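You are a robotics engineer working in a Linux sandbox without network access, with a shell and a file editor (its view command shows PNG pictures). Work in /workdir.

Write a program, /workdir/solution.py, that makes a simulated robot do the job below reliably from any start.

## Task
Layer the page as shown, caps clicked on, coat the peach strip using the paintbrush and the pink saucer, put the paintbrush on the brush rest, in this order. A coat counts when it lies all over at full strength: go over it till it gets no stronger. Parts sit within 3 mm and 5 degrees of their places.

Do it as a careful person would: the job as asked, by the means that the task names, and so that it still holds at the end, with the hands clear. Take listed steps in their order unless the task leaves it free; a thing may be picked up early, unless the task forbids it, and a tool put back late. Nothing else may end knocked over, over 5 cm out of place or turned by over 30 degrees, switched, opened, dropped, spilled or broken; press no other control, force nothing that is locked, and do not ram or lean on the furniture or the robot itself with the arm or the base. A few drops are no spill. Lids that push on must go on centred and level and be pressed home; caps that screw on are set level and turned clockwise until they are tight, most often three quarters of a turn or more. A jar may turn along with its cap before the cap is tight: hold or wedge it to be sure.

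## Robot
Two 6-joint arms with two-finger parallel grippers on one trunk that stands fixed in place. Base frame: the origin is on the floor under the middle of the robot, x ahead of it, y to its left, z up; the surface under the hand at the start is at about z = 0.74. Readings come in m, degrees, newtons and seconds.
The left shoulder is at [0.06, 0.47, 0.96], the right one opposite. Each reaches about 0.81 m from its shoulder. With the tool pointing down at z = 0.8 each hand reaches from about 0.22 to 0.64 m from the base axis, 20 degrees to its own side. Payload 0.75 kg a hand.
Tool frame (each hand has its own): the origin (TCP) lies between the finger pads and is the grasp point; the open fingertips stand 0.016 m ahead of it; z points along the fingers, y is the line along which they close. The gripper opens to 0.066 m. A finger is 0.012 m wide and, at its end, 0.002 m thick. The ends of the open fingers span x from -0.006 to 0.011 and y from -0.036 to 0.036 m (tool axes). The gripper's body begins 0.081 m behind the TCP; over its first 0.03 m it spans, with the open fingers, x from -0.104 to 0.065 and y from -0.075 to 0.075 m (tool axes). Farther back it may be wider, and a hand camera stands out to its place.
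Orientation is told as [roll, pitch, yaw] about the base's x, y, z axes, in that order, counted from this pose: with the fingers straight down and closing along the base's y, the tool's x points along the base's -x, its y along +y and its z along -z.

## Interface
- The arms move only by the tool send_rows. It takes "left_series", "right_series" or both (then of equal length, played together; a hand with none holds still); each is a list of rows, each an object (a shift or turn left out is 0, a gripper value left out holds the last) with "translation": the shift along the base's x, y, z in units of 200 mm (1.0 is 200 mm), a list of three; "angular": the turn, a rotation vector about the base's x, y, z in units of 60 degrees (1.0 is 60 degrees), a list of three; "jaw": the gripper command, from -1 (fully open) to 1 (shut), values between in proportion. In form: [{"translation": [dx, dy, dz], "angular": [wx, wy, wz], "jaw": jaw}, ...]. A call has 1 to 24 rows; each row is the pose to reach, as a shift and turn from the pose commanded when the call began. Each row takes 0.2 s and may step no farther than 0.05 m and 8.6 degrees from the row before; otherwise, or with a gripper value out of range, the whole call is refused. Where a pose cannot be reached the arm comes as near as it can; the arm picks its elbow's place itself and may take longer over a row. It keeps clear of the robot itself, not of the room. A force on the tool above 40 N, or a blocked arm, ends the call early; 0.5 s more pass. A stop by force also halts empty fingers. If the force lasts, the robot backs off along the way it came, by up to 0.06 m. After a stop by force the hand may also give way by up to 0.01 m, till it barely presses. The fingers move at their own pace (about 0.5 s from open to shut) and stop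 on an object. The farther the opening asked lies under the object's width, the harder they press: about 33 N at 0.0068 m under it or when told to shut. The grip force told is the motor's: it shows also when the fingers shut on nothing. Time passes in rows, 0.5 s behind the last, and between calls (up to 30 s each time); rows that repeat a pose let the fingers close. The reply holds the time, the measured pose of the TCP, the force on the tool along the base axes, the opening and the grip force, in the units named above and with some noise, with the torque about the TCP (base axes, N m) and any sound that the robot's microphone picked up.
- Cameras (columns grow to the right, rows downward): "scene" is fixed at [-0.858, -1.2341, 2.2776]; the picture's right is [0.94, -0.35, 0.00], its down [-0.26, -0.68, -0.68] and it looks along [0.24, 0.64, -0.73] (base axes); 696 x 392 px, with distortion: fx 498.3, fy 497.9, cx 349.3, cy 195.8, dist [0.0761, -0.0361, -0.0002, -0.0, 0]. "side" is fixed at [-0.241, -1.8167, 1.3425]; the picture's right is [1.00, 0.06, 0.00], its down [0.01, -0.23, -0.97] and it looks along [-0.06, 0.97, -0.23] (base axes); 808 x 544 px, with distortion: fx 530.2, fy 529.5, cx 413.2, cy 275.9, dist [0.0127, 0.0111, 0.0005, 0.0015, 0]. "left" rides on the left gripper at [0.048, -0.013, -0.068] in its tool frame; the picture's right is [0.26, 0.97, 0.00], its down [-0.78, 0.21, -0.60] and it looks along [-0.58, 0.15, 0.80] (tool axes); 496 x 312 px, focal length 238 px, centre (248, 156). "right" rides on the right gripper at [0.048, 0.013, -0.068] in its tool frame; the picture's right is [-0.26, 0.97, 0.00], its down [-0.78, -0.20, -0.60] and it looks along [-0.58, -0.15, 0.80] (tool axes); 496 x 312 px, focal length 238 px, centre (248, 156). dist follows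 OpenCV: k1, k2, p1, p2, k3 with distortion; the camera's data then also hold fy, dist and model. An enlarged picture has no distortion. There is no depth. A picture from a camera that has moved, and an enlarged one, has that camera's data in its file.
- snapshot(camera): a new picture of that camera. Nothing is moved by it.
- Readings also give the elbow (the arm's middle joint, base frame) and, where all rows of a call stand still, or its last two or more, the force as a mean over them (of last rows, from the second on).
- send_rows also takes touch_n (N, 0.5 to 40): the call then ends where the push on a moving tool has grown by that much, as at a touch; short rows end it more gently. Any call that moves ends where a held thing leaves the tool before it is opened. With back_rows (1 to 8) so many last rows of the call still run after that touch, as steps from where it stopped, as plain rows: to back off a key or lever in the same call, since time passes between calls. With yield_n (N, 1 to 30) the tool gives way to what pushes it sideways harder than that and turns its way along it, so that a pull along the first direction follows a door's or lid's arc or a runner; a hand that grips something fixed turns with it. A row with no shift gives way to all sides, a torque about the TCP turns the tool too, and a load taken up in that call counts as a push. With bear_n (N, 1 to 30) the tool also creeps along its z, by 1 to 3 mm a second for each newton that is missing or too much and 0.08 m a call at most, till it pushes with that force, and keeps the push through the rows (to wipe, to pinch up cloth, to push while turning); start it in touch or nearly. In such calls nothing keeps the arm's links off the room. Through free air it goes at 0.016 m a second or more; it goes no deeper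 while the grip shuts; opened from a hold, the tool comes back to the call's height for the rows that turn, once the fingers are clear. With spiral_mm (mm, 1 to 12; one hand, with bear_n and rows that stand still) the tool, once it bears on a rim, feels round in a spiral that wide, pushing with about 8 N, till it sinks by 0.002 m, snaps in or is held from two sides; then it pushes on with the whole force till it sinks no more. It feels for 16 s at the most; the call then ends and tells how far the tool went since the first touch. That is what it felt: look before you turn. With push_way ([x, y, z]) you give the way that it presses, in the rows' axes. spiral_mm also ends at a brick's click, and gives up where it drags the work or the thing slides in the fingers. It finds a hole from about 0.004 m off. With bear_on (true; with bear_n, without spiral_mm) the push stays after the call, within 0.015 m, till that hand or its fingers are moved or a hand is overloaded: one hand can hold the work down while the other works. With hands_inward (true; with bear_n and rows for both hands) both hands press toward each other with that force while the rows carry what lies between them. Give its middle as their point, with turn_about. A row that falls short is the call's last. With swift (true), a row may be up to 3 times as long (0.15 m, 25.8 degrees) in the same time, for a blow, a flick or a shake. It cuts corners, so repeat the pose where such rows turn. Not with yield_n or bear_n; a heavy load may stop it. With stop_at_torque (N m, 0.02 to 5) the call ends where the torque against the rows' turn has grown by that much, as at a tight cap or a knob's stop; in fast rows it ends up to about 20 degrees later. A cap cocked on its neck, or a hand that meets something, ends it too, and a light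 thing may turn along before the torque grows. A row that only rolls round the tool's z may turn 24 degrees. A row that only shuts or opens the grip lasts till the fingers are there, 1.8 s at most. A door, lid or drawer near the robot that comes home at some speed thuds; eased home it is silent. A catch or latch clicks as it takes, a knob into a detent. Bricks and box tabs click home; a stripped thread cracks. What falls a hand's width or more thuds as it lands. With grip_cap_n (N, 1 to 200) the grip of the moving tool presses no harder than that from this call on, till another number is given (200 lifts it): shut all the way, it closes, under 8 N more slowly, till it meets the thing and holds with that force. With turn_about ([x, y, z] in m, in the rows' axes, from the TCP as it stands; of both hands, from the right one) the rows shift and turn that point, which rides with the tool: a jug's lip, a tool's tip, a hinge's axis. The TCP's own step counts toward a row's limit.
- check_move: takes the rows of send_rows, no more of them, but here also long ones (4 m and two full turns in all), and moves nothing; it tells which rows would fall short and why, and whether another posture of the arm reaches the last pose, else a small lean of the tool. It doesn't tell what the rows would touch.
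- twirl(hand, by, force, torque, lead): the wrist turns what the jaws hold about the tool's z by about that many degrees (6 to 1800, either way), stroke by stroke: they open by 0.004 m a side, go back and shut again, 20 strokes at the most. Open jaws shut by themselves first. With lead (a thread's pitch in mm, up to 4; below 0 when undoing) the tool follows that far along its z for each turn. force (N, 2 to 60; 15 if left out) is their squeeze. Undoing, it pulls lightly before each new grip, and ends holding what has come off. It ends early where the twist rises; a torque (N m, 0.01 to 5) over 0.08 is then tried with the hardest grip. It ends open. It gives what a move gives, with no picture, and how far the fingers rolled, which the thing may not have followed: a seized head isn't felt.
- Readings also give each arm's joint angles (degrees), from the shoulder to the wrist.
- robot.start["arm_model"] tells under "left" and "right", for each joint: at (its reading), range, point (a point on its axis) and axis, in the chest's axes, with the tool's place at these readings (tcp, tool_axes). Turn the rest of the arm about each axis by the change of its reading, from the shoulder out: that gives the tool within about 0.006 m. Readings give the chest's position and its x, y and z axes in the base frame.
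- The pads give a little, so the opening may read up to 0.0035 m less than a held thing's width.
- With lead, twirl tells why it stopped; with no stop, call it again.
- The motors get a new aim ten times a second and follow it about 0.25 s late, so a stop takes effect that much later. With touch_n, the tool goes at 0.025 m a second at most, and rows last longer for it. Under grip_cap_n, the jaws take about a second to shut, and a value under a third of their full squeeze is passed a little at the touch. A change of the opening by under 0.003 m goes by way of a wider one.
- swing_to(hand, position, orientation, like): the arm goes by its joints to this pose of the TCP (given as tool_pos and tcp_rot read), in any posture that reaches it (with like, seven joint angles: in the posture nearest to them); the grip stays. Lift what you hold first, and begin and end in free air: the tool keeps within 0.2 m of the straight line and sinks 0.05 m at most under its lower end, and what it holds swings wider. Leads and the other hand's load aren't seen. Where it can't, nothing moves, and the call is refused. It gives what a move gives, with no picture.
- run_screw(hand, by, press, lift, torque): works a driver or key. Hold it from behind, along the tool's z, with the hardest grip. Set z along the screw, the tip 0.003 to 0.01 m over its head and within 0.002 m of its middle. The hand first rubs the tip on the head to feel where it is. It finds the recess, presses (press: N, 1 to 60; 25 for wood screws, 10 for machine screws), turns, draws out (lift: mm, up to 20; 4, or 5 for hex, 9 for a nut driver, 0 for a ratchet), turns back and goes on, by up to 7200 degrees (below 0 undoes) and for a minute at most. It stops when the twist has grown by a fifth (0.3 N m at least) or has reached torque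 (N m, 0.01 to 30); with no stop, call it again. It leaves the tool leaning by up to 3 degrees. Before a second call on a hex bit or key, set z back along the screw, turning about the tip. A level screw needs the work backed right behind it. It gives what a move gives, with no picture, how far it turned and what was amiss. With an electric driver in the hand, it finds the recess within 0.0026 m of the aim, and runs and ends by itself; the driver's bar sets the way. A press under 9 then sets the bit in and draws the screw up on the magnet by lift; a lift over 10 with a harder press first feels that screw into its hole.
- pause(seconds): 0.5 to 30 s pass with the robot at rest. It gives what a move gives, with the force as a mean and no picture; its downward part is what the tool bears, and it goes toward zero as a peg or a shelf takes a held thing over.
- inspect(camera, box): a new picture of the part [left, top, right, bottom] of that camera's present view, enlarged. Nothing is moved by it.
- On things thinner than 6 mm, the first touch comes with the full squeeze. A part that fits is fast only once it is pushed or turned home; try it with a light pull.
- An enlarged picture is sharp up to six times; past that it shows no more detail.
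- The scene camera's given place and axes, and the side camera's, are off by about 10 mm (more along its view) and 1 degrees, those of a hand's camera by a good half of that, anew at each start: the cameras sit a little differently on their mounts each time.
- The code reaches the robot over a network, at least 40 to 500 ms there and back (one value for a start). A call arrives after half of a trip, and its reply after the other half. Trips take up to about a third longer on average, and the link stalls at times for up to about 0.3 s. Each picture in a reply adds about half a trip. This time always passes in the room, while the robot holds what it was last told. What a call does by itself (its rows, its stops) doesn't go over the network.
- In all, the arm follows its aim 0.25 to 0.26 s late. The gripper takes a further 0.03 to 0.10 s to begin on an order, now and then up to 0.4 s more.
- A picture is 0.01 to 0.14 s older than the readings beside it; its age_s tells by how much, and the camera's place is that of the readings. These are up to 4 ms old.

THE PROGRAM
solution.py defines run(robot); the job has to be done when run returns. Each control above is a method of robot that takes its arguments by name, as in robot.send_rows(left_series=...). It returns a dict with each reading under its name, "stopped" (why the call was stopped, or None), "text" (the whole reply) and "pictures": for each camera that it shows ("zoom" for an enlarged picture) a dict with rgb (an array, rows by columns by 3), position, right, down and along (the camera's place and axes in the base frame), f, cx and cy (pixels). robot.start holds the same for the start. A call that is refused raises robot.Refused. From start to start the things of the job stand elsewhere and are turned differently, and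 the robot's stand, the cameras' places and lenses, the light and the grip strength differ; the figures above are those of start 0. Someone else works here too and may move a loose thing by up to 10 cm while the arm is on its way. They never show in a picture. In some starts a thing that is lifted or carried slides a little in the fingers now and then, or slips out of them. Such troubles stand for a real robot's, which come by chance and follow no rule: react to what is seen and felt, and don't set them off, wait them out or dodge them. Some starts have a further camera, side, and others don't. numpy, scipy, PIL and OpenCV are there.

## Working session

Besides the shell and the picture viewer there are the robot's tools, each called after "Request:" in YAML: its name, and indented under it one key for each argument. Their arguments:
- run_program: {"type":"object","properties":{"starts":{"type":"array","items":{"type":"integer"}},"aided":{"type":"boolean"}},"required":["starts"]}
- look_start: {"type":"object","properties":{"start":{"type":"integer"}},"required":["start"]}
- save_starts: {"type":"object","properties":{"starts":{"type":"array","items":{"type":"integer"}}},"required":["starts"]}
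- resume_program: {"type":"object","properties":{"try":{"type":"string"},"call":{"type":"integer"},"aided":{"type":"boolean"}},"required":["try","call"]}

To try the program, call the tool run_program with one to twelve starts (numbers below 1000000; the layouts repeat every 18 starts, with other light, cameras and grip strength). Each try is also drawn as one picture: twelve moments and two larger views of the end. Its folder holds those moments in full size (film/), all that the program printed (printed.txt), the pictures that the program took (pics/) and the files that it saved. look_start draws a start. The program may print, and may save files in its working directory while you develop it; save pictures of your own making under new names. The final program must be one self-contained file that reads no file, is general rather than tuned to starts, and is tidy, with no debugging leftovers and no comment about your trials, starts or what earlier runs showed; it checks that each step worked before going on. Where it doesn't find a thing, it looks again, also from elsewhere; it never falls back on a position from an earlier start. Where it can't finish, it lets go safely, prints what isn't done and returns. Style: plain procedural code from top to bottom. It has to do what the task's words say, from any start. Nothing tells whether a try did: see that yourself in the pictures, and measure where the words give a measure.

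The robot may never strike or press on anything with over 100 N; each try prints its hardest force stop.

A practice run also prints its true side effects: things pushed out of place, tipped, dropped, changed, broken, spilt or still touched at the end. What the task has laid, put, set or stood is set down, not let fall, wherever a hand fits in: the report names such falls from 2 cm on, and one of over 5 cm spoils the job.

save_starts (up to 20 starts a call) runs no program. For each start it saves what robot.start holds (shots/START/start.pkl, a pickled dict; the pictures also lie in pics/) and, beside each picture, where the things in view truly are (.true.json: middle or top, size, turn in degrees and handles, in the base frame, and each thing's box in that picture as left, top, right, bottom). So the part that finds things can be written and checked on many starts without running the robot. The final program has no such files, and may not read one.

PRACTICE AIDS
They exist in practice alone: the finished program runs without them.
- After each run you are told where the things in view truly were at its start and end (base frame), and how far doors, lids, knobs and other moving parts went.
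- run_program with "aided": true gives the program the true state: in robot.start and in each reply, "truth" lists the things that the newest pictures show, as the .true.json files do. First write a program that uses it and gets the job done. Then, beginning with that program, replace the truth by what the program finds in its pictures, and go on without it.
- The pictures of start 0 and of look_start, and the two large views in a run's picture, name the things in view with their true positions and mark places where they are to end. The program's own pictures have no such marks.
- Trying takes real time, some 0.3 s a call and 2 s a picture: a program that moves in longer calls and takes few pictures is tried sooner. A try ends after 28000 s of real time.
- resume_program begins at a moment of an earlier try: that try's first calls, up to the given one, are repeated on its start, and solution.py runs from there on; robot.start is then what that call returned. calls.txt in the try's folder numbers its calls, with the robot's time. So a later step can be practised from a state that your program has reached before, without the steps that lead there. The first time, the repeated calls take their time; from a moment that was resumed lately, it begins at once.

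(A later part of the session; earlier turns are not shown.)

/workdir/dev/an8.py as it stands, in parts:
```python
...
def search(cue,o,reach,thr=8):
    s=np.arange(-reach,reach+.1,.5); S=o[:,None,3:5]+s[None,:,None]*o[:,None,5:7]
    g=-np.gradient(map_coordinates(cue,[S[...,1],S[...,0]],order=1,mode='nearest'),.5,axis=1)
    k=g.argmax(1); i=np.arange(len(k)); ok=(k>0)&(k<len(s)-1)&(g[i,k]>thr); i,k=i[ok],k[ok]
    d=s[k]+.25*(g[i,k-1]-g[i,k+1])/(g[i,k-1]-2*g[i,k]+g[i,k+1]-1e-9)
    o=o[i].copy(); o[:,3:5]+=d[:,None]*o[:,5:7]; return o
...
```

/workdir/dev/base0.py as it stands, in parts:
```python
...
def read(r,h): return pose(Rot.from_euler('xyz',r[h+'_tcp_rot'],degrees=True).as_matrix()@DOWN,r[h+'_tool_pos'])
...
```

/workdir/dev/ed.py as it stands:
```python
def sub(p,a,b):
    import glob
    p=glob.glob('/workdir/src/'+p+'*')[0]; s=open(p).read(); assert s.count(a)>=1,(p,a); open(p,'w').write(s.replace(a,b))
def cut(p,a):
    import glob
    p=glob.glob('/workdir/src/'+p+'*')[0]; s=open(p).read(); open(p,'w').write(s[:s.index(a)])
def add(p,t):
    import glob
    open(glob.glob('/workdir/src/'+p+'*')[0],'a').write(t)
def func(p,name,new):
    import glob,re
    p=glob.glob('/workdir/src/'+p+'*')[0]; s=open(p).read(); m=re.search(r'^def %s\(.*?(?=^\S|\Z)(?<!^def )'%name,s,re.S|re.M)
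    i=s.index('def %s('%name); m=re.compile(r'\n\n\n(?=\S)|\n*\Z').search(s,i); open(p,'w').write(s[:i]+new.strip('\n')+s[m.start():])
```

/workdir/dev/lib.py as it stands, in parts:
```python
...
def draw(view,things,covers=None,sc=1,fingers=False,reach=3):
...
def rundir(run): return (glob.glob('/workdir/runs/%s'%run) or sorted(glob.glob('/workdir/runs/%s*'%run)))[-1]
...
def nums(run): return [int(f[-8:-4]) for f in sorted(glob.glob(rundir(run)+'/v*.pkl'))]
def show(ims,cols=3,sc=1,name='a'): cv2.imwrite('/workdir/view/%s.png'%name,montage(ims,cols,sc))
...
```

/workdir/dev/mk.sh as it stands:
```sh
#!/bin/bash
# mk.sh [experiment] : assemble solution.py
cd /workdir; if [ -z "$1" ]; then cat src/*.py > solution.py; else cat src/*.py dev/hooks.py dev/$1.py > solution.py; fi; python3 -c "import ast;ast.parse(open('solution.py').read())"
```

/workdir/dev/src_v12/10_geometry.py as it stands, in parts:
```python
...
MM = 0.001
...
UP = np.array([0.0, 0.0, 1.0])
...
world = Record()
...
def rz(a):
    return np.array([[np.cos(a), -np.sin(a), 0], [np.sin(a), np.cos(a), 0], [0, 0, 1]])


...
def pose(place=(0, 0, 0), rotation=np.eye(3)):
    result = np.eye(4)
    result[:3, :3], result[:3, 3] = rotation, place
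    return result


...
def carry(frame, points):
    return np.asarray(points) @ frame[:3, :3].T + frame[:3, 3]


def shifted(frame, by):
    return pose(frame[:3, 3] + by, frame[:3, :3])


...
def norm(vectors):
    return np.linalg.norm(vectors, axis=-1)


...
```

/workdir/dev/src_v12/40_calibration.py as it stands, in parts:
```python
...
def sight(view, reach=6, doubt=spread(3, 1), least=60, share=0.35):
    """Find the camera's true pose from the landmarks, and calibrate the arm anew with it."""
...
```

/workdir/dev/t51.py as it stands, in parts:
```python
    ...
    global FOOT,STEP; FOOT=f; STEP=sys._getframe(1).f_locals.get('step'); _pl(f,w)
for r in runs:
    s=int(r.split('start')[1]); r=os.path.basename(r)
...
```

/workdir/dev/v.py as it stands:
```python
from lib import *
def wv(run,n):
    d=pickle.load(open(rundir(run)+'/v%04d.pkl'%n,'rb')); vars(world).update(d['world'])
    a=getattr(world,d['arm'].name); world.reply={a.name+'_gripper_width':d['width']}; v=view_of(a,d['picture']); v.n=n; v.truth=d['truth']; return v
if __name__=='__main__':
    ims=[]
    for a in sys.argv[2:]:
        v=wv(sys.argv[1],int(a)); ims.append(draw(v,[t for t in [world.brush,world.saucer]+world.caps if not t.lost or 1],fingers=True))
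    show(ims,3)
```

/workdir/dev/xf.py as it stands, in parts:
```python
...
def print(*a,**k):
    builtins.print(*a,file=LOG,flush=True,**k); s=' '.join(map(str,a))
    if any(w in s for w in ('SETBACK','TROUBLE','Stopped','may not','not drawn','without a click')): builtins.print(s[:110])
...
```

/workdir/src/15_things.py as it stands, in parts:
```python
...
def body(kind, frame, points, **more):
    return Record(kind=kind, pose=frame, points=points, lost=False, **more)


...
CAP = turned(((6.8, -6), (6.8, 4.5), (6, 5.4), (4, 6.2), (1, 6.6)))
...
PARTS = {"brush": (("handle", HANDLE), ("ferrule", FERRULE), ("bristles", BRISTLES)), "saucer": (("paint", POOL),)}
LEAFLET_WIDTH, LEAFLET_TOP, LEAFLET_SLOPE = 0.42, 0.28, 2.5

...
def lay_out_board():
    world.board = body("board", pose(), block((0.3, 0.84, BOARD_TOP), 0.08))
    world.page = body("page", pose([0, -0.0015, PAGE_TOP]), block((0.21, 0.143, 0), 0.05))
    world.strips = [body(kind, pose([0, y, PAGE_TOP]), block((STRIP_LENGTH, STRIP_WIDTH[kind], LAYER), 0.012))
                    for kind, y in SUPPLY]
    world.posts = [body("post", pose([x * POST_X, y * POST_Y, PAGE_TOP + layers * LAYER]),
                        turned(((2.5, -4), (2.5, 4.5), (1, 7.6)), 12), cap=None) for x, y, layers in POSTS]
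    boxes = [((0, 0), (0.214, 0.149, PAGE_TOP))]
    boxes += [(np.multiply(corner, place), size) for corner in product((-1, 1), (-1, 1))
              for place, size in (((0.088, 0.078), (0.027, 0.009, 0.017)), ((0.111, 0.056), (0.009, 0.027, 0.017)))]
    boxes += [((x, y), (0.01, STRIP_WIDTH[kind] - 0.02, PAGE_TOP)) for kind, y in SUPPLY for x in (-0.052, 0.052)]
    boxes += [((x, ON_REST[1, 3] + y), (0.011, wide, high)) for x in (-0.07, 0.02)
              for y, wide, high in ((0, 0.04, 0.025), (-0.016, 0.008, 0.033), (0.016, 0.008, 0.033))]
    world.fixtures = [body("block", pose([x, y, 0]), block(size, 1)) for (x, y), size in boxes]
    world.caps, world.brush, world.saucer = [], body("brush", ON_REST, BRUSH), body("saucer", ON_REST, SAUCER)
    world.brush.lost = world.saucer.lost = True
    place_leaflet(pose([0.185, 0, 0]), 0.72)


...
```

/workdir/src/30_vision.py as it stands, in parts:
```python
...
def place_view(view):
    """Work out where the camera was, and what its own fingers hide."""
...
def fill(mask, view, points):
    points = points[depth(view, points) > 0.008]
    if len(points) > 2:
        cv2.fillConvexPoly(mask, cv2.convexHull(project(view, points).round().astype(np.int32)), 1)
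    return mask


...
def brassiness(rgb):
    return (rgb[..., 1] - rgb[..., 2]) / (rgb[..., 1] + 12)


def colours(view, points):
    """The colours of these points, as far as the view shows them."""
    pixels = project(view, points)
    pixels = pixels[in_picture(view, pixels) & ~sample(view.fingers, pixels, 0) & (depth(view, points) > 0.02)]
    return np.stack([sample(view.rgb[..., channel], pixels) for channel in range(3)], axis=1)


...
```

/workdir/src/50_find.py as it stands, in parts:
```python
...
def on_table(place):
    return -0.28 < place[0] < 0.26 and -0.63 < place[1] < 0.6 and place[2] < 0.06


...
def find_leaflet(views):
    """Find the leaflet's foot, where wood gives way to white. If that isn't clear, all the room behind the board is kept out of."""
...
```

View /workdir/view/b.png

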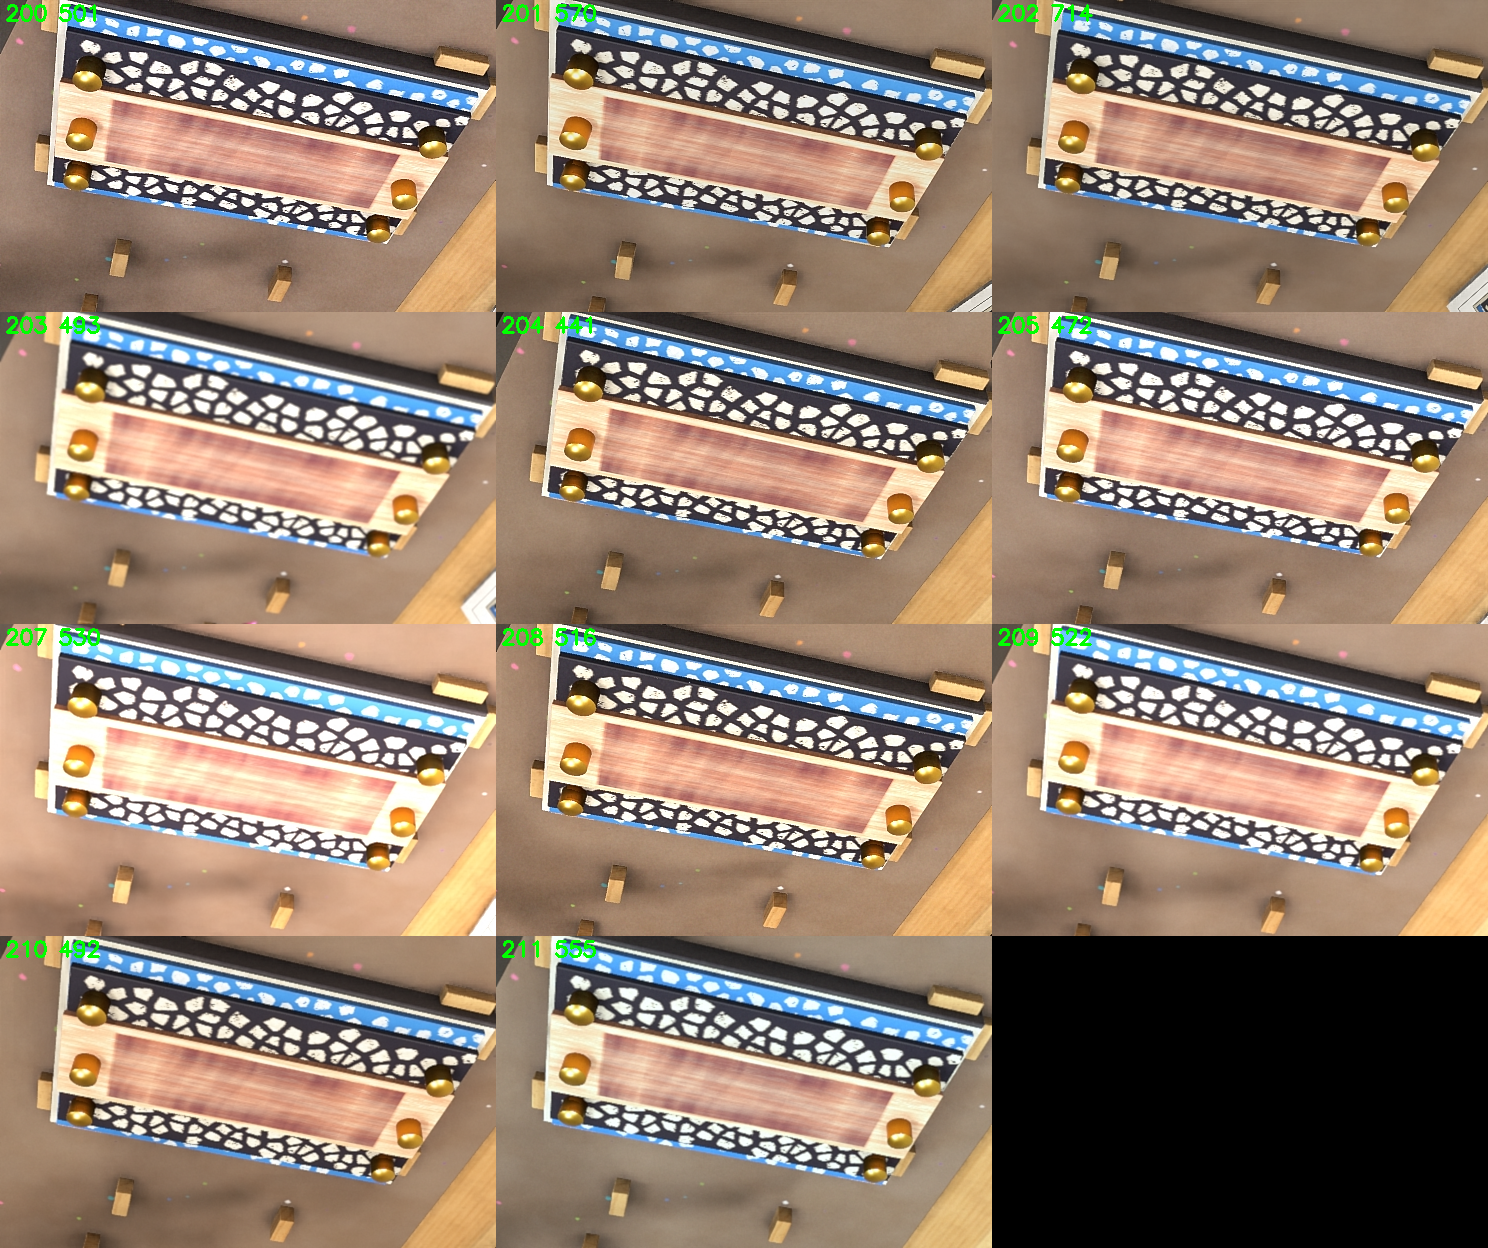

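View /workdir/view/a.png

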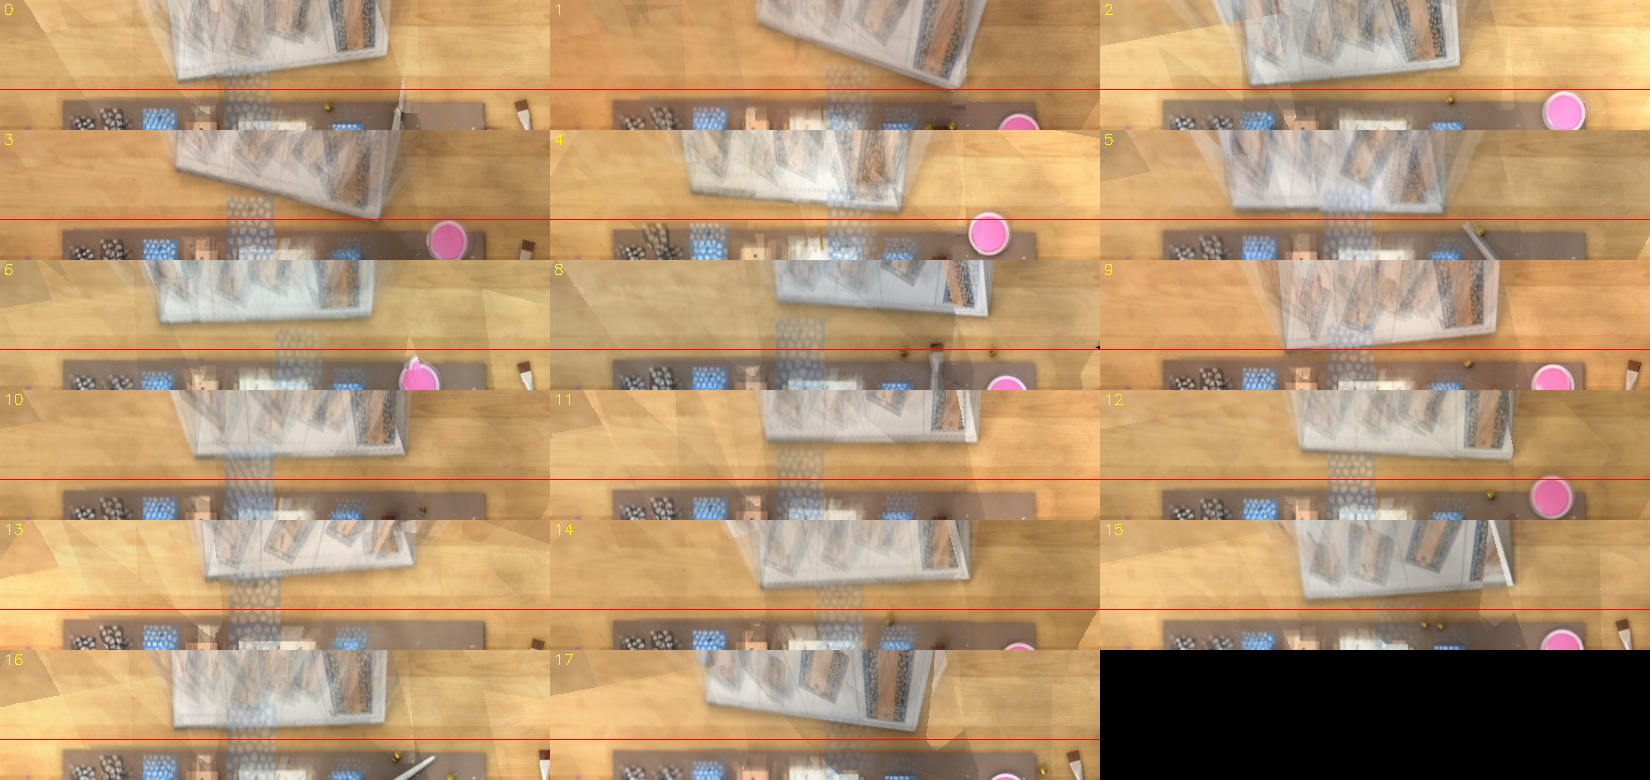

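```bash
cd /workdir/dev; sed -i 's/^for r in runs:/import lib; lib.place_leaflet=place_leaflet\nfor r in runs:/' t51.py; python t51.py | sort -n
```

```text
0 095_start126 (array([ 0.22 , -0.015]), 7, 58) 0.41
0 096_start144 (array([ 0.219, -0.013]), 7, 57) 0.36
1 095_start127 (array([ 0.239, -0.067]), -18, 55) 0.35
1 096_start145 (array([ 0.24, -0.07]), -19, 47) 0.35
2 095_start128 (array([0.205, 0.04 ]), 6, 58) 0.36
2 096_start146 (array([0.205, 0.04 ]), 6, 60) 0.39
3 095_start129 (array([ 0.228, -0.003]), -14, 51) 0.37
4 094_start112 (array([0.212, 0.058]), -5, 57) 0.37
4 095_start130 (array([0.214, 0.058]), -5, 61) 0.35
5 094_start113 (array([0.195, 0.073]), -1, 60) 0.37
5 095_start131 (array([0.195, 0.075]), -1, 63) 0.35
6 094_start114 (array([0.238, 0.018]), 2, 51) 0.37
6 095_start132 (array([0.238, 0.018]), 2, 59) 0.35
7 094_start115 (array([ 0.218, -0.054]), 0, 58) 0.35
7 096_start133 (array([ 0.218, -0.054]), 0, 53) 0.41
8 094_start116 (array([ 0.261, -0.116]), -4, 60) 0.36
8 095_start134 (array([ 0.261, -0.116]), -4, 58) 0.34
9 094_start117 (array([ 0.191, -0.031]), 5, 72) 0.35
9 095_start135 (array([ 0.191, -0.031]), 5, 61) 0.35
10 094_start118 (array([ 0.225, -0.052]), 1, 55) 0.35
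10 096_start136 (array([ 0.223, -0.052]), 1, 52) 0.36
11 094_start119 (array([ 0.254, -0.096]), 0, 62) 0.34
11 096_start137 (array([ 0.254, -0.096]), 0, 55) 0.35
12 094_start120 (array([ 0.227, -0.06 ]), -3, 54) 0.39
12 096_start138 (array([ 0.227, -0.06 ]), -3, 54) 0.35
13 094_start121 (array([ 0.249, -0.071]), 5, 49) 0.47
13 096_start139 (array([ 0.251, -0.07 ]), 5, 53) 0.35
14 094_start122 (array([ 0.231, -0.08 ]), 3, 60) 0.49
14 096_start140 (array([ 0.231, -0.08 ]), 3, 56) 0.35
15 094_start123 (array([ 0.211, -0.069]), 4, 52) 0.48
15 096_start141 (array([ 0.211, -0.069]), 4, 55) 0.34
16 095_start124 (array([ 0.204, -0.009]), 2, 61) 0.44
16 096_start142 (array([ 0.204, -0.009]), 2, 61) 0.35
17 095_start125 (array([0.222, 0.029]), -8, 59) 0.45
17 096_start143 (array([0.222, 0.029]), -8, 56) 0.37
```

View /workdir/view/a.png

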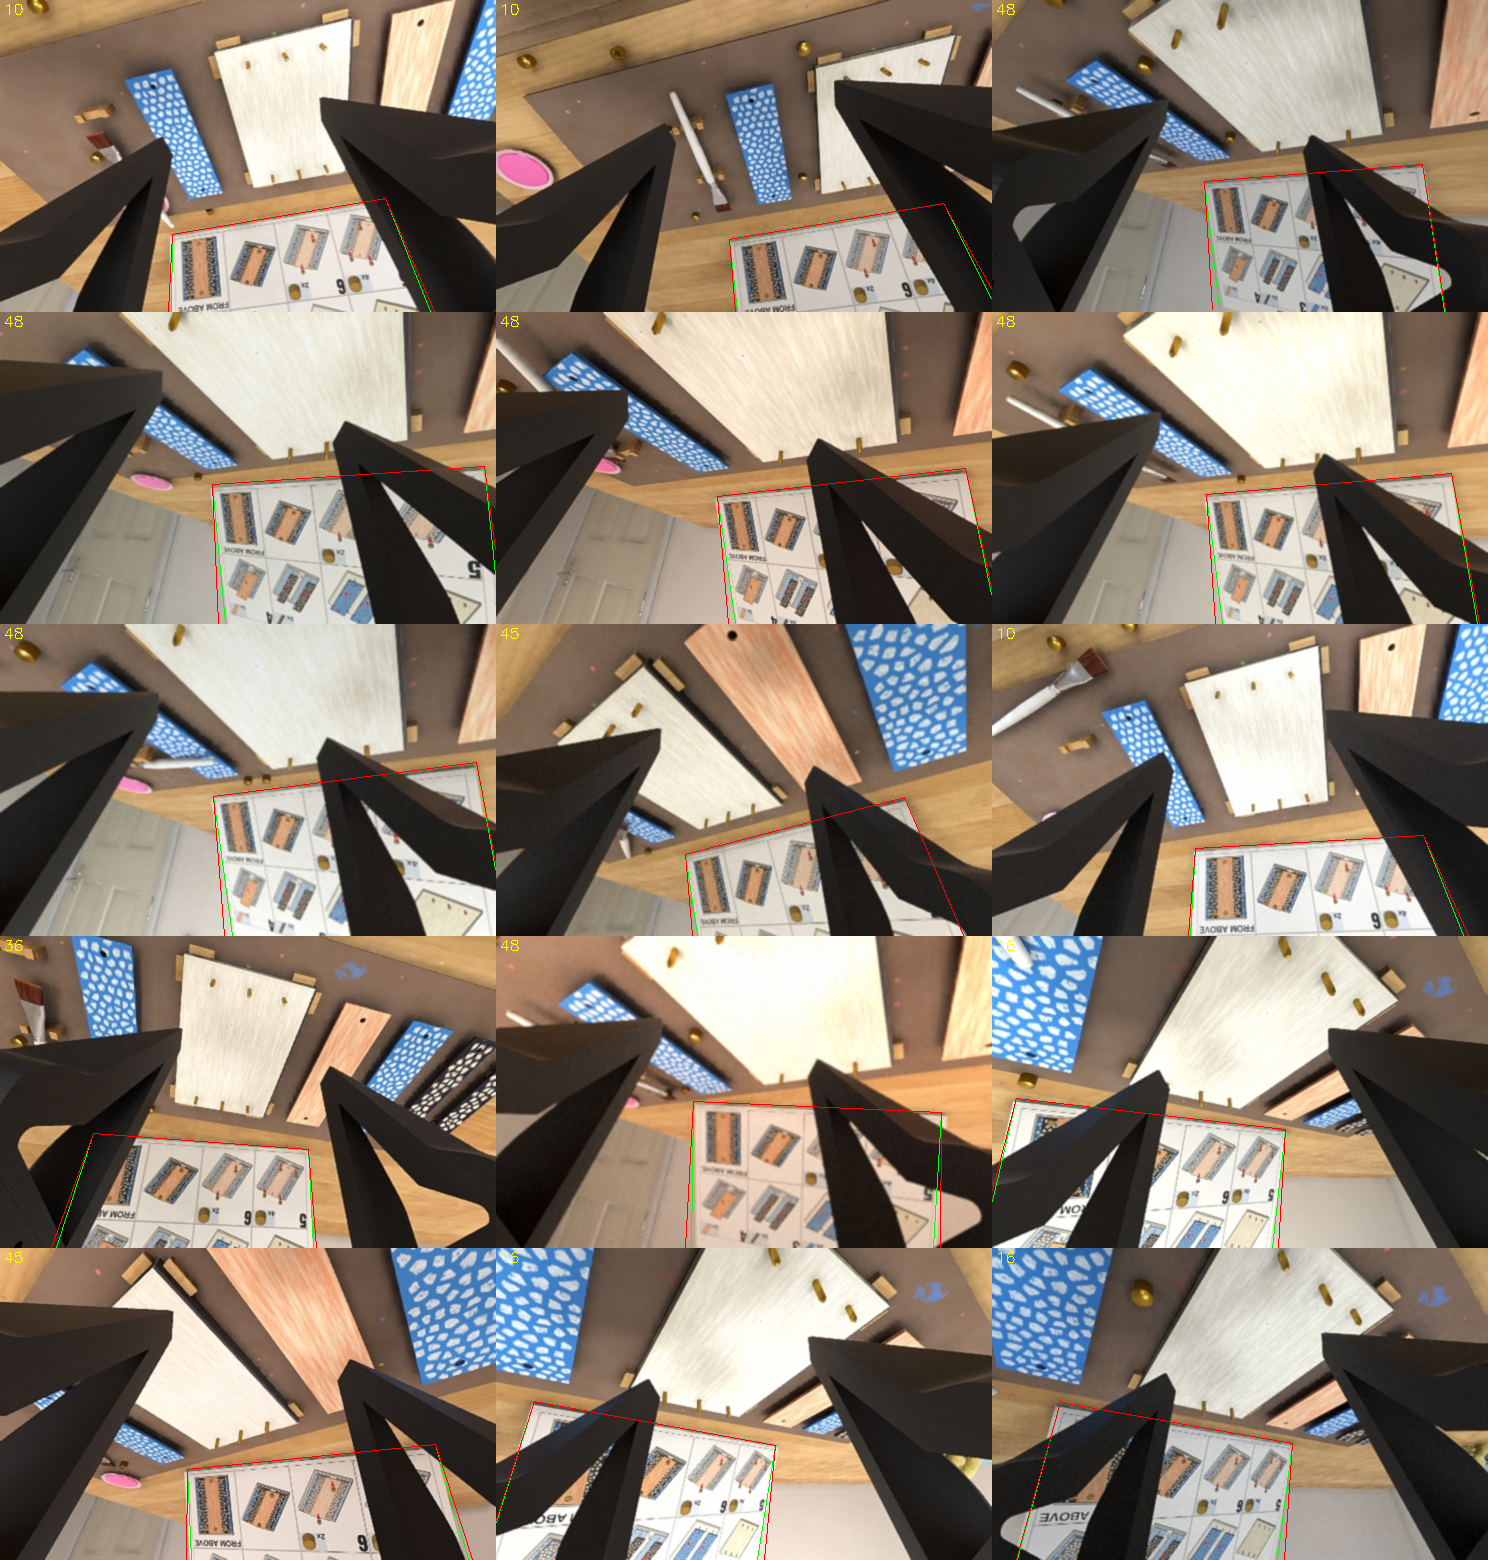

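```bash
cd /workdir/dev; cat > t52.py <<'E'
from v import *
import os,lib
_pl=place_leaflet
def place_leaflet(f,w):
    global FOOT; FOOT=f
lib.place_leaflet=place_leaflet
for r in sorted(glob.glob('/workdir/runs/096_*')):
    r=os.path.basename(r)
    n1=min(int(f.split('ckpt')[1][:-4]) for f in glob.glob(rundir(r)+'/ckpt*.pkl'))
    vs=[wv(r,n) for n in nums(r) if n<=n1]
    vars(world).update(pickle.load(open(rundir(r)+'/ckpt%d.pkl'%n1,'rb')))
    for v in vs: v.arm=getattr(world,v.arm.name); place_view(v)
    vs=[v for v in vs if v.width>0.05]; find_leaflet(vs)
    sc=[];sl=np.arange(1.2,2.8,.1)
    for s in sl:
        t=0
        for v in vs:
            for side in(-1,1):
                for z in np.arange(.03,.2,.01):
                    c=colours(v,carry(FOOT,[[z/s,side*.207,z],[z/s,side*.213,z]]))
                    if len(c)==2: t+=min(40,norm(c[0]-c[1]))
        sc.append(t)
    print(r,sl[np.argmax(sc)].round(1))
E
python t52.py; python - <<'E'
from ed import *
sub('15','0.42, 0.28, 2.5','0.42, 0.28, 2.2')
sub('15','pose([0.185, 0, 0]), 0.72','pose([0.185, 0, 0]), 0.7')
sub('50','-0.28 < place[0] < 0.26','abs(place[0]) < 0.28')
E
./mk.sh xf
```

```text
096_start133 2.0
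096_start136 1.9
096_start137 2.0
096_start138 2.0
096_start139 2.2
096_start140 2.1
096_start141 2.0
096_start142 2.0
096_start143 2.0
096_start144 2.0
096_start145 1.7
096_start146 2.1
```

Request:
run_program:
  starts: [206,202]
  aided: true

```text
start 206: the program ran to its end; ended at 980 s after 507 calls; force stops 0; side effects: none; picture: runs/098_start206/film.png
truly, at the start (base frame, m): blue strip middle [0.44, 0.275, 0.763], turned -90.0 degrees; blue strip middle [0.44, -0.1, 0.763], turned -90.0 degrees; black strip middle [0.44, 0.355, 0.763], turned -90.0 degrees; black strip middle [0.44, 0.425, 0.763], turned -90.0 degrees; peach strip middle [0.44, 0.188, 0.763], turned -90.0 degrees; post cap middle [0.342, -0.16, 0.755], turned -128.0 degrees; post cap middle [0.609, -0.109, 0.746], turned -122.0 degrees; post cap middle [0.45, -0.047, 0.755], turned -80.0 degrees; post cap middle [0.612, -0.285, 0.746], turned -39.0 degrees; paintbrush middle [0.509, -0.177, 0.764], turned 2.0 degrees; pink saucer middle [0.523, -0.314, 0.755], turned 87.0 degrees; brush rest top [0.415, -0.185, 0.765], turned 90.0 degrees; journal with brass posts middle [0.44, 0.05, 0.765], turned -90.0 degrees; brown work board middle [0.44, 0.05, 0.755], turned -90.0 degrees
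truly, at the end (base frame, m): blue strip middle [0.439, 0.09, 0.763], turned -89.0 degrees; blue strip middle [0.44, 0.009, 0.763], turned -90.0 degrees; black strip middle [0.44, 0.09, 0.767], turned -90.0 degrees; black strip middle [0.441, 0.009, 0.767], turned -90.0 degrees; peach strip middle [0.439, 0.05, 0.771], turned -90.0 degrees; post cap middle [0.354, 0.05, 0.78], turned -67.0 degrees; post cap middle [0.526, 0.05, 0.78], turned -94.0 degrees; post cap middle [0.526, 0.09, 0.776], turned -68.0 degrees; post cap middle [0.368, 0.005, 0.776], turned -49.0 degrees; post cap middle [0.526, 0.01, 0.776], turned 46.0 degrees; post cap middle [0.354, 0.09, 0.776], turned -86.0 degrees; paintbrush middle [0.415, -0.185, 0.77], turned -1.0 degrees; pink saucer middle [0.523, -0.314, 0.755], turned 86.0 degrees; brush rest top [0.415, -0.185, 0.765], turned 90.0 degrees; paintbrush bristles middle [0.52, -0.187, 0.771], turned to 0.1 degrees (shut -45.0, open 45.0)
truly, parts that move: paintbrush bristles turns from -45 (shut) to 45 (open) degrees: 0.1 at the start, -22.5 to 0.1 on the way, 0.1 at the end
[281] SETBACK a cap doesn't click on its post
A cap is on its post and has been pressed, but without a click.

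start 202: the program ran to its end; ended at 969 s after 508 calls; force stops 0; side effects: none; picture: runs/098_start202/film.png
truly, at the start (base frame, m): blue strip middle [0.54, 0.175, 0.763], turned -90.0 degrees; blue strip middle [0.54, -0.2, 0.763], turned -90.0 degrees; black strip middle [0.54, 0.255, 0.763], turned -90.0 degrees; black strip middle [0.54, 0.325, 0.763], turned -90.0 degrees; peach strip middle [0.54, 0.088, 0.763], turned -90.0 degrees; post cap middle [0.402, -0.341, 0.755], turned 114.0 degrees; post cap middle [0.608, -0.264, 0.755], turned -167.0 degrees; post cap middle [0.354, -0.07, 0.746], turned -26.0 degrees; post cap middle [0.571, -0.253, 0.755], turned 94.0 degrees; post cap middle [0.443, -0.146, 0.755], turned -25.0 degrees; post cap middle [0.407, -0.379, 0.755], turned -78.0 degrees; paintbrush middle [0.517, -0.285, 0.77], turned 0.0 degrees; pink saucer middle [0.682, -0.378, 0.755], turned -63.0 degrees; brush rest top [0.515, -0.285, 0.765], turned 90.0 degrees; journal with brass posts middle [0.54, -0.05, 0.765], turned -90.0 degrees; brown work board middle [0.54, -0.05, 0.755], turned -90.0 degrees
truly, at the end (base frame, m): blue strip middle [0.539, -0.01, 0.763], turned -90.0 degrees; blue strip middle [0.54, -0.092, 0.763], turned -90.0 degrees; black strip middle [0.539, -0.09, 0.767], turned -90.0 degrees; black strip middle [0.539, -0.011, 0.767], turned -90.0 degrees; peach strip middle [0.539, -0.051, 0.771], turned -90.0 degrees; post cap middle [0.453, -0.011, 0.776], turned -172.0 degrees; post cap middle [0.454, -0.051, 0.78], turned -34.0 degrees; post cap middle [0.625, -0.011, 0.776], turned -97.0 degrees; post cap middle [0.626, -0.051, 0.78], turned -163.0 degrees; post cap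 middle [0.626, -0.091, 0.776], turned -78.0 degrees; post cap middle [0.454, -0.091, 0.776], turned -53.0 degrees; paintbrush middle [0.515, -0.284, 0.771], turned 0.0 degrees; pink saucer middle [0.682, -0.378, 0.755], turned -63.0 degrees; brush rest top [0.515, -0.285, 0.765], turned 90.0 degrees
truly, parts that move: paintbrush bristles turns from -45 (shut) to 45 (open) degrees: 0.1 at the start, -14.1 to 0.1 on the way, 0.1 at the end
[83] SETBACK something has slipped from the fingers
[104] SETBACK the fingers missed the blue strip
[239] SETBACK a cap doesn't go on its post
[351] SETBACK the cap has moved
```

```bash
cd /workdir/dev; awk -F'[][]' '$2>=255 && $2<=315' ../runs/098_start206/log.txt | cut -c1-200; grep -n "check_page" -A8 ../runs/098_start206/log.txt | cut -c1-200; grep "TAKE.*cap\|check " ../runs/098_start206/log.txt; ls ../runs/098_start206/v02[6-9]*.pkl
```

```text
[255]   settle 0.7 mm 0
[257]   settle 0.5 mm 1
[258]   held 0.0126 [ 1.8 -0.1 -0.5 -0.5  0.  -0.9]
[259]   settle 1.4 mm 0
  [260] let go [ -18.6 -242.6   27.9] F [0.7, -0.8, 0.3] None w 0.0126 24.0
  [264] sight right False [0. 0. 0. 0. 0. 0.] left [0. 0. 0. 0. 0. 0.]
[265] check [ -28 -239   19] -> [(array([ -23, -240,   15]), 1, 91)]
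[265] TAKE right cap [ -23 -240   15] tilt 1 yaw 38 pitch 10 w 0.03 score 3.41
  [267] sight right False [0. 0. 0. 0. 0. 0.] left [0. 0. 0. 0. 0. 0.]
[268]   loc see_before_g cap [-1.1  0.1  0.   0.   0.  -0. ] 50 0.78 True
[269]   settle 0.6 mm 0
[270]   settle 0.1 mm 0
[271]   held 0.0126 [ 0.7  0.8  0.2 -0.   0.   0. ]
  [273] sight right True [-3.   2.4  0.1  0.4  0.8  0.9] left [-2.9  1.9 -0.1  0.4  0.8  1. ]
[274]   grip cap [ 0.6 -0.  -0.8  0.6 -1.1  0. ]
[274]   loc aim_cap post [ 0.9  0.5  0.1 -0.   0.  -0. ] 12 0.75 False
[276]   settle 0.6 mm 2
[278]   press 12 from 8.8 to [ 0.8  1.6 -0.7] [2.49, 4.07, 14.4] []
  [279] let go [-83.3 -35.9  49. ] F [0.3, 0.9, 4.5] None w 0.0126 23.6
[281] SETBACK a cap doesn't click on its post
  [283] sight right True [ 1.   1.4  0.2  0.5 -0.1  0.1] left [ 0.7  1.3  0.2  0.4 -0.1  0.1]
[287]   settle 0.1 mm 2
[289]   press 14 from 4.8 to [0.1 0.2 2.4] [0.94, 0.73, 18.58] []
  [289] let go [-83.  -35.2  60.6] F [0.5, 1.0, 19.2] [0.94, 0.73, 18.58] w 0.0 19.1
  [293] sight right True [-0.3  2.7 -0.6  0.7 -0.   0.1] left [-0.2  2.5 -0.6  0.6 -0.   0.1]
[296]   settle 0.3 mm 3
[298]   press 20 from 6.2 to [-0.2  0.2  0.7] [0.07, -0.07, 24.65] []
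  [298] let go [-83.3 -35.1  58.9] F [0.5, 0.8, 25.4] [0.07, -0.07, 24.65] w 0.0 19.1
  [302] sight right True [ 0.2  2.3 -0.6  0.6 -0.1  0. ] left [ 0.1  2.2 -0.6  0.5 -0.   0. ]
[304]   settle 0.5 mm 2
[306]   press 26 from 4.9 to [-1.6 -0.8 -0.1] [-0.96, -2.29, 31.99] []
  [306] let go [-84.7 -36.1  58.1] F [-1.7, -1.5, 34.7] [-0.96, -2.29, 31.99] w 0.0 18.3
[308] STEP cap_post [array([86,  0, 33])] t=529
[308] TAKE right cap [ 168 -159    6] tilt 179 yaw 0 pitch 48 w 0.03 score 1.68
  [310] sight right False [0. 0. 0. 0. 0. 0.] left [0. 0. 0. 0. 0. 0.]
[311]   loc see_before_g cap [-0.8 -0.6 -0.   0.  -0.  -0. ] 52 0.84 True
[312]   settle 0.4 mm 0
[314]   settle 0.7 mm 1
[315]   held 0.0126 [ 0.  -0.6  1.5 -0.  -0.  -0. ]
250:[395] STEP check_page [] t=699
251-CKPT  401
252-[401] STEP coat_strip [] t=710
253-[401] TAKE right brush [   2 -314   16] tilt 1 yaw 29 pitch 13 w 0.03 score 3.87
254-  [404] sight right False [0. 0. 0. 0. 0. 0.] left [0. 0. 0. 0. 0. 0.]
255-[404]   loc see_before_g brush [ 0.8 -0.3  0.4 -0.5 -0.1 -0.1] 89 0.72 True
256-[405]   settle 1.2 mm 0
257-[406]   settle 0.9 mm 0
258-[407]   held 0.0114 [-1.1 -0.3  0.5  0.5 -0.1 -0. ]
[164] check [ 10 -97  15] -> [(array([ 10, -97,  15]), 2, 100)]
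[167] check [ 171 -160    6] -> [(array([ 168, -159,    6]), 179, -177)]
[170] check [ -98 -210   15] -> []
[173] check [ 173 -336    6] -> [(array([ 172, -335,    6]), 178, 44)]
[176] check [   2 -478    6] -> [(array([   2, -477,    6]), 2, 47)]
[179] check [  60 -486    6] -> [(array([  60, -485,    6]), 2, 41)]
[181] check [  87 -585    6] -> []
[181] TAKE left cap [ 10 -97  15] tilt 1 yaw -67 pitch 20 w 0.03 score 2.82
[200] TAKE right cap [  60 -485    6] tilt 1 yaw -40 pitch 27 w 0.03 score 2.63
[220] TAKE right cap [   2 -477    6] tilt 2 yaw -53 pitch 20 w 0.03 score 2.85
[237] TAKE right cap [ 172 -335    6] tilt 178 yaw -19 pitch 39 w 0.03 score 2.29
[251] check [ -30 -240   17] -> [(array([ -27, -241,   16]), 88, 158)]
[251] TAKE right cap [ -27 -241   16] tilt 88 yaw -22 pitch 29 w 0.03 score 2.11
[265] check [ -28 -239   19] -> [(array([ -23, -240,   15]), 1, 91)]
[265] TAKE right cap [ -23 -240   15] tilt 1 yaw 38 pitch 10 w 0.03 score 3.41
[308] TAKE right cap [ 168 -159    6] tilt 179 yaw 0 pitch 48 w 0.03 score 1.68
[322] check [-127  -99   18] -> [(array([-126, -100,   16]), 88, 150)]
[322] TAKE left cap [-126 -100   16] tilt 88 yaw -29 pitch 29 w 0.03 score 1.87
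[338] check [ 11 240  21] -> [(array([ 14, 237,  16]), 1, 28)]
[338] TAKE left cap [ 14 237  16] tilt 0 yaw -69 pitch 19 w 0.03 score 3.09
[376] check [ -30 -177   15] -> [(array([ -30, -177,   16]), 2, 46)]
[378] check [  87 -585    6] -> []
[378] TAKE right cap [ -30 -177   16] tilt 1 yaw 0 pitch 10 w 0.03 score 3.26
../runs/098_start206/v0264.pkl
../runs/098_start206/v0265.pkl
../runs/098_start206/v0267.pkl
../runs/098_start206/v0268.pkl
../runs/098_start206/v0273.pkl
../runs/098_start206/v0274.pkl
../runs/098_start206/v0283.pkl
../runs/098_start206/v0285.pkl
../runs/098_start206/v0293.pkl
```

```bash
cd /workdir/dev; cat > t53.py <<'E'
from v import *
r=sys.argv[1]
ims=[]
for n in sys.argv[2:]:
    v=wv(r,int(n)); caps=[body('cap',shifted(p.pose,6*MM*UP),CAP) for p in world.posts]
    ims.append(draw(v,([v.arm.held] if v.arm.held else caps[3:4])+world.posts))
    print(n,[ (np.array(t['centre'])-[.44,.05,.74]).round(3) for t in v.truth if 'cap' in t['name']][:6])
show(ims,3)
E
ls ../runs/098_start206/v0[34]*.pkl | xargs -n1 basename | tr '\n' ' '; python t53.py 098_start206 273 274 283 285 293 302 399 400 401
```

```text
v0302.pkl v0310.pkl v0311.pkl v0321.pkl v0322.pkl v0326.pkl v0327.pkl v0337.pkl v0338.pkl v0340.pkl v0341.pkl v0346.pkl v0347.pkl v0357.pkl v0359.pkl v0361.pkl v0363.pkl v0365.pkl v0367.pkl v0369.pkl v0371.pkl v0373.pkl v0375.pkl v0376.pkl v0378.pkl v0380.pkl v0381.pkl v0386.pkl v0387.pkl v0399.pkl v0400.pkl v0401.pkl v0404.pkl v0410.pkl v0411.pkl v0419.pkl v0421.pkl v0428.pkl v0429.pkl v0431.pkl v0433.pkl v0439.pkl v0440.pkl v0451.pkl v0452.pkl v0454.pkl v0456.pkl v0462.pkl v0463.pkl v0473.pkl v0474.pkl v0476.pkl v0478.pkl v0484.pkl v0485.pkl v0496.pkl v0497.pkl v0499.pkl 273 [array([-0.031, -0.177,  0.015]), array([ 0.169, -0.159,  0.006]), array([0.085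, 0.04 , 0.036]), array([-0.086, -0.039,  0.057])]
274 [array([ 0.169, -0.159,  0.006]), array([0.085, 0.04 , 0.036]), array([-0.086, -0.039,  0.057])]
283 [array([-0.031, -0.177,  0.015]), array([ 0.169, -0.159,  0.006]), array([0.085, 0.04 , 0.036]), array([-0.081, -0.036,  0.037]), array([ 0.086, -0.04 ,  0.036]), array([-0.087,  0.04 ,  0.036])]
285 [array([ 0.169, -0.159,  0.006]), array([0.085, 0.04 , 0.036]), array([-0.081, -0.036,  0.037])]
293 [array([ 0.169, -0.159,  0.006]), array([0.085, 0.04 , 0.036]), array([-0.081, -0.036,  0.037]), array([-0.087,  0.04 ,  0.036])]
302 [array([ 0.169, -0.159,  0.006]), array([0.085, 0.04 , 0.036]), array([-0.08 , -0.036,  0.036])]
399 [array([-0.086,  0.   ,  0.04 ]), array([0.086, 0.001, 0.04 ]), array([0.086, 0.041, 0.036]), array([-0.078, -0.036,  0.036]), array([ 0.086, -0.039,  0.036]), array([-0.086,  0.04 ,  0.036])]
400 [array([-0.086,  0.   ,  0.04 ]), array([0.086, 0.001, 0.04 ]), array([0.086, 0.041, 0.036]), array([-0.078, -0.036,  0.036]), array([ 0.086, -0.039,  0.036]), array([-0.086,  0.04 ,  0.036])]
401 [array([-0.086,  0.   ,  0.04 ]), array([0.086, 0.001, 0.04 ]), array([0.086, 0.041, 0.036]), array([-0.078, -0.036,  0.036]), array([ 0.086, -0.039,  0.036]), array([-0.086,  0.04 ,  0.036])]
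```

View /workdir/view/a.png

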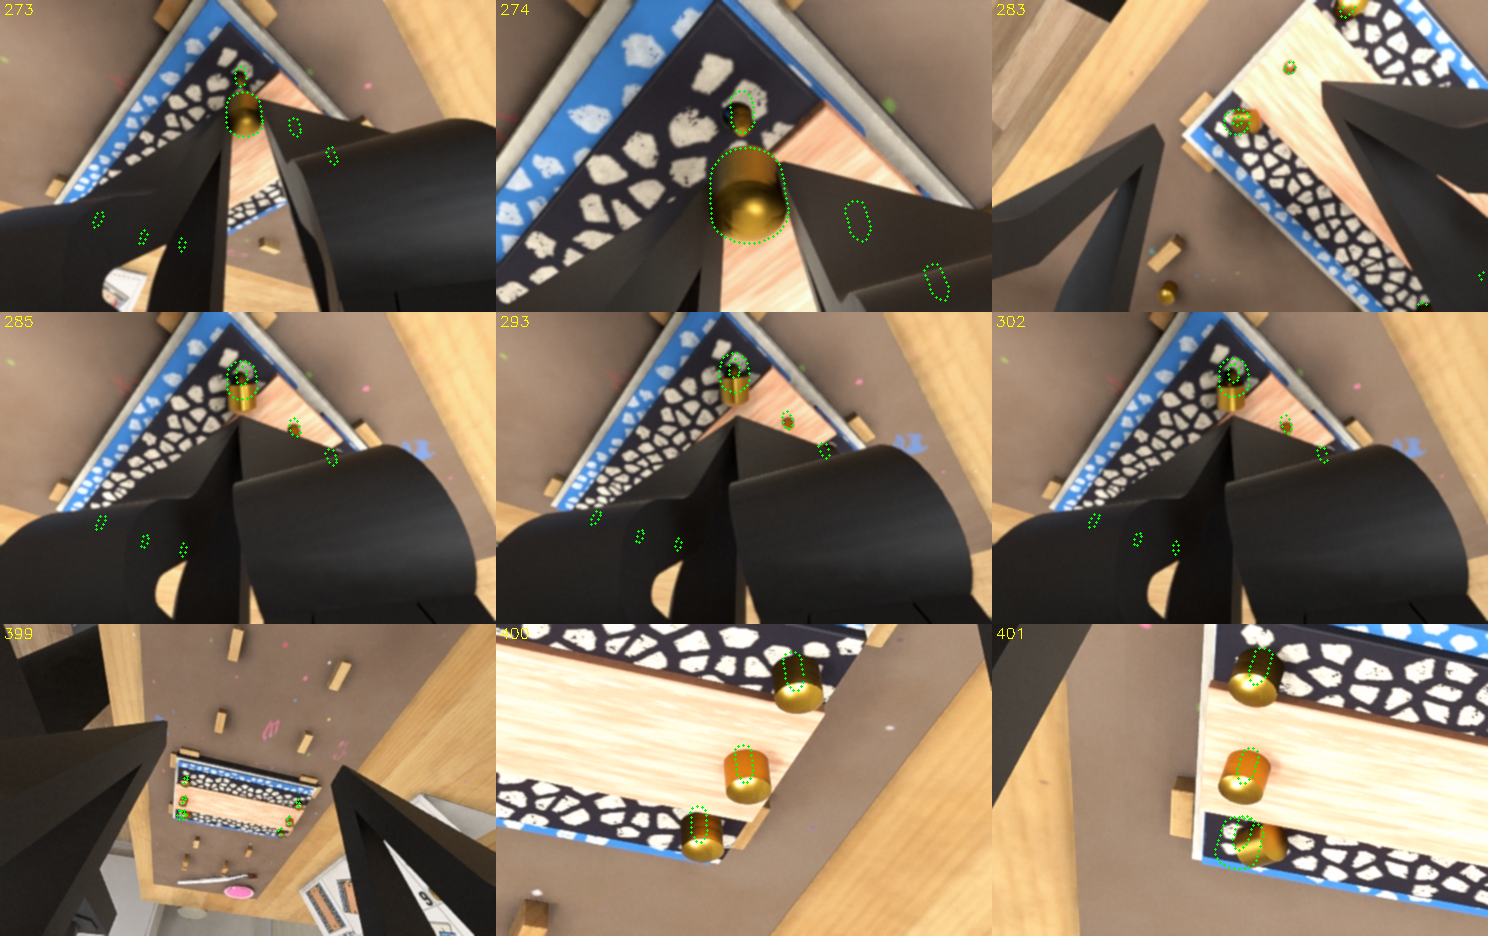

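```bash
cd /workdir/dev; cat > t54.py <<'E'
from v import *
import os,re
def meas(view,post,shift=0,th=0.45):
    def covered(points,posts):
        mask=np.zeros(view.fingers.shape,np.uint8)
        for p in posts: fill(mask,view,carry(shifted(p.pose,6*MM*UP+(shift if p is post else 0)),points))
        return (mask>0)&~view.fingers
    inside=covered(CAP,[post]); around=covered(CAP*[2.2,2.2,1],[post])&~covered(CAP*1.25,world.posts)
    b=brassiness(view.rgb)
    return np.sum(b[inside]>.35)/max(1,inside.sum()),np.sum(b[around]>th)/max(1,inside.sum()),inside.sum()
pos=[];neg=[]
for r in sorted(glob.glob('/workdir/runs/09[4568]_*')):
    r=os.path.basename(r); log=open(rundir(r)+'/log.txt').read()
    m=re.search(r'\[(\d+)\] STEP check_page',log)
    if not m: continue
    ns=[n for n in nums(r) if n>int(m[1])][1:3]
    for n,side in zip(ns,(1,-1)):
        v=wv(r,n)
        for i,p in enumerate(world.posts):
            if np.sign(p.pose[0,3])==side:
                pos.append((*meas(v,p),r,n,i))
                for a in range(4): neg.append(meas(v,p,rz(a*np.pi/2+.4)[:,0]*7*MM))
    for m in re.finditer(r"\[(\d+)\] SETBACK a cap doesn't click",log):
        n=[n for n in nums(r) if n>int(m[1])][0]; v=wv(r,n); sight(v)
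        p=next(p for p in world.posts if not p.cap); print('noclick',r,n,np.round(meas(v,p),2))
for x in sorted(pos,key=lambda x:x[0])[:6]: print(np.round(x[:3],2),x[3:])
print()
for x in sorted(pos,key=lambda x:-x[1])[:10]: print(np.round(x[:3],2),x[3:])
neg=np.array(neg); print(np.percentile(neg[:,0],[5,25,50,75,95]),np.percentile(neg[neg[:,0]>.35,1],[1,5,25,50,75,95]))
E
python t54.py; ls x*.py | tail -20; cat $(ls -t x*.py | sed -n 2p) | tail -20
```

```text
noclick 094_start121 334 [  0.82   0.   563.  ]
noclick 095_start124 301 [  0.88   0.   571.  ]
noclick 095_start129 195 [  0.8   0.  684. ]
noclick 095_start129 419 [  0.82   0.   565.  ]
noclick 096_start143 228 [  0.88   0.   562.  ]
noclick 096_start144 205 [  0.85   0.   586.  ]
noclick 098_start206 283 [  0.56   0.28 549.  ]
[0. 0. 0.] ('095_start131', 334, 2)
[   0.42    0.3  2003.  ] ('098_start206', 401, 3)
[   0.73    0.   2002.  ] ('095_start127', 300, 1)
[   0.73    0.   2095.  ] ('094_start117', 332, 3)
[   0.74    0.   1995.  ] ('094_start116', 346, 1)
[   0.74    0.   2622.  ] ('095_start127', 300, 0)

[   0.42    0.3  2003.  ] ('098_start206', 401, 3)
[   0.85    0.   2259.  ] ('094_start114', 307, 4)
[   0.86    0.   2307.  ] ('095_start125', 310, 4)
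[   0.84    0.   2314.  ] ('095_start130', 342, 4)
[   0.88    0.   2261.  ] ('095_start129', 430, 4)
[   0.83    0.   2295.  ] ('096_start139', 373, 4)
[   0.89    0.   2312.  ] ('096_start144', 361, 4)
[   0.82    0.   2318.  ] ('094_start112', 282, 4)
[   0.87    0.   2477.  ] ('095_start125', 311, 5)
[   0.78    0.   2638.  ] ('094_start112', 282, 0)
[0.3418 0.3896 0.437  0.5346 0.6407] [0.0089 0.0356 0.1006 0.1808 0.253  0.3111]
x35.py
x35b.py
x36.py
x37.py
x4.py
x5.py
x6.py
x7.py
x8.py
x9.py
xd.py
xdx.py
xe.py
xex.py
xf.py
xr.py
xr1.py
xrx.py
xv.py
xvx.py
    if use: arm.grip=inverse(B)@W
    return pose(-BRUSH_TIP)@arm.grip
DBG.J=(.4385,.05,.74)
locate=_locate
def zig(side,way,rate,sink0,spacing=.0035):
    arm = world.right
    far, near = stroke_ends(arm.grip, relief(world.brush))
    tips = ([near.tip] + between(near.tip, far.tip, spacing, np.pi))[::way]
    goals=[within_reach(arm,shifted(tip,[0,STROKE_LANES[side],.004-sink0-rate*c*spacing])@far.hold) for c,tip in enumerate(tips)]
    travel(arm, shifted(goals[0], 0.02 * UP)); move(arm,goals[0],step=.005)
    say('e',((where(arm)-goals[0])[:3,3]*1e3).round(1))
    follow(arm,[joints_for(arm,g)+np.eye(6)[0]*STROKE_SWING*(-1)**c for c,g in enumerate(goals) for _ in(0,1)])
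    say('e',((where(arm)-goals[-1])[:3,3]*1e3).round(1)); tr('end',cam='left')
    move(arm, shifted(where(arm), HOVER * UP), step=0.012)
def run(robot):
    restore_view(robot,'081_start111',511); DBG.deep=0; DBG.J=(.5395,.05,.74); DBG.tr=tr
    arm=world.right; arm.source.grip=arm.grip
    show_brush()
    zig(0,-1,.06,.002); show_brush(); shades()
    zig(1,1,.07,.004); show_brush(); shades()
```

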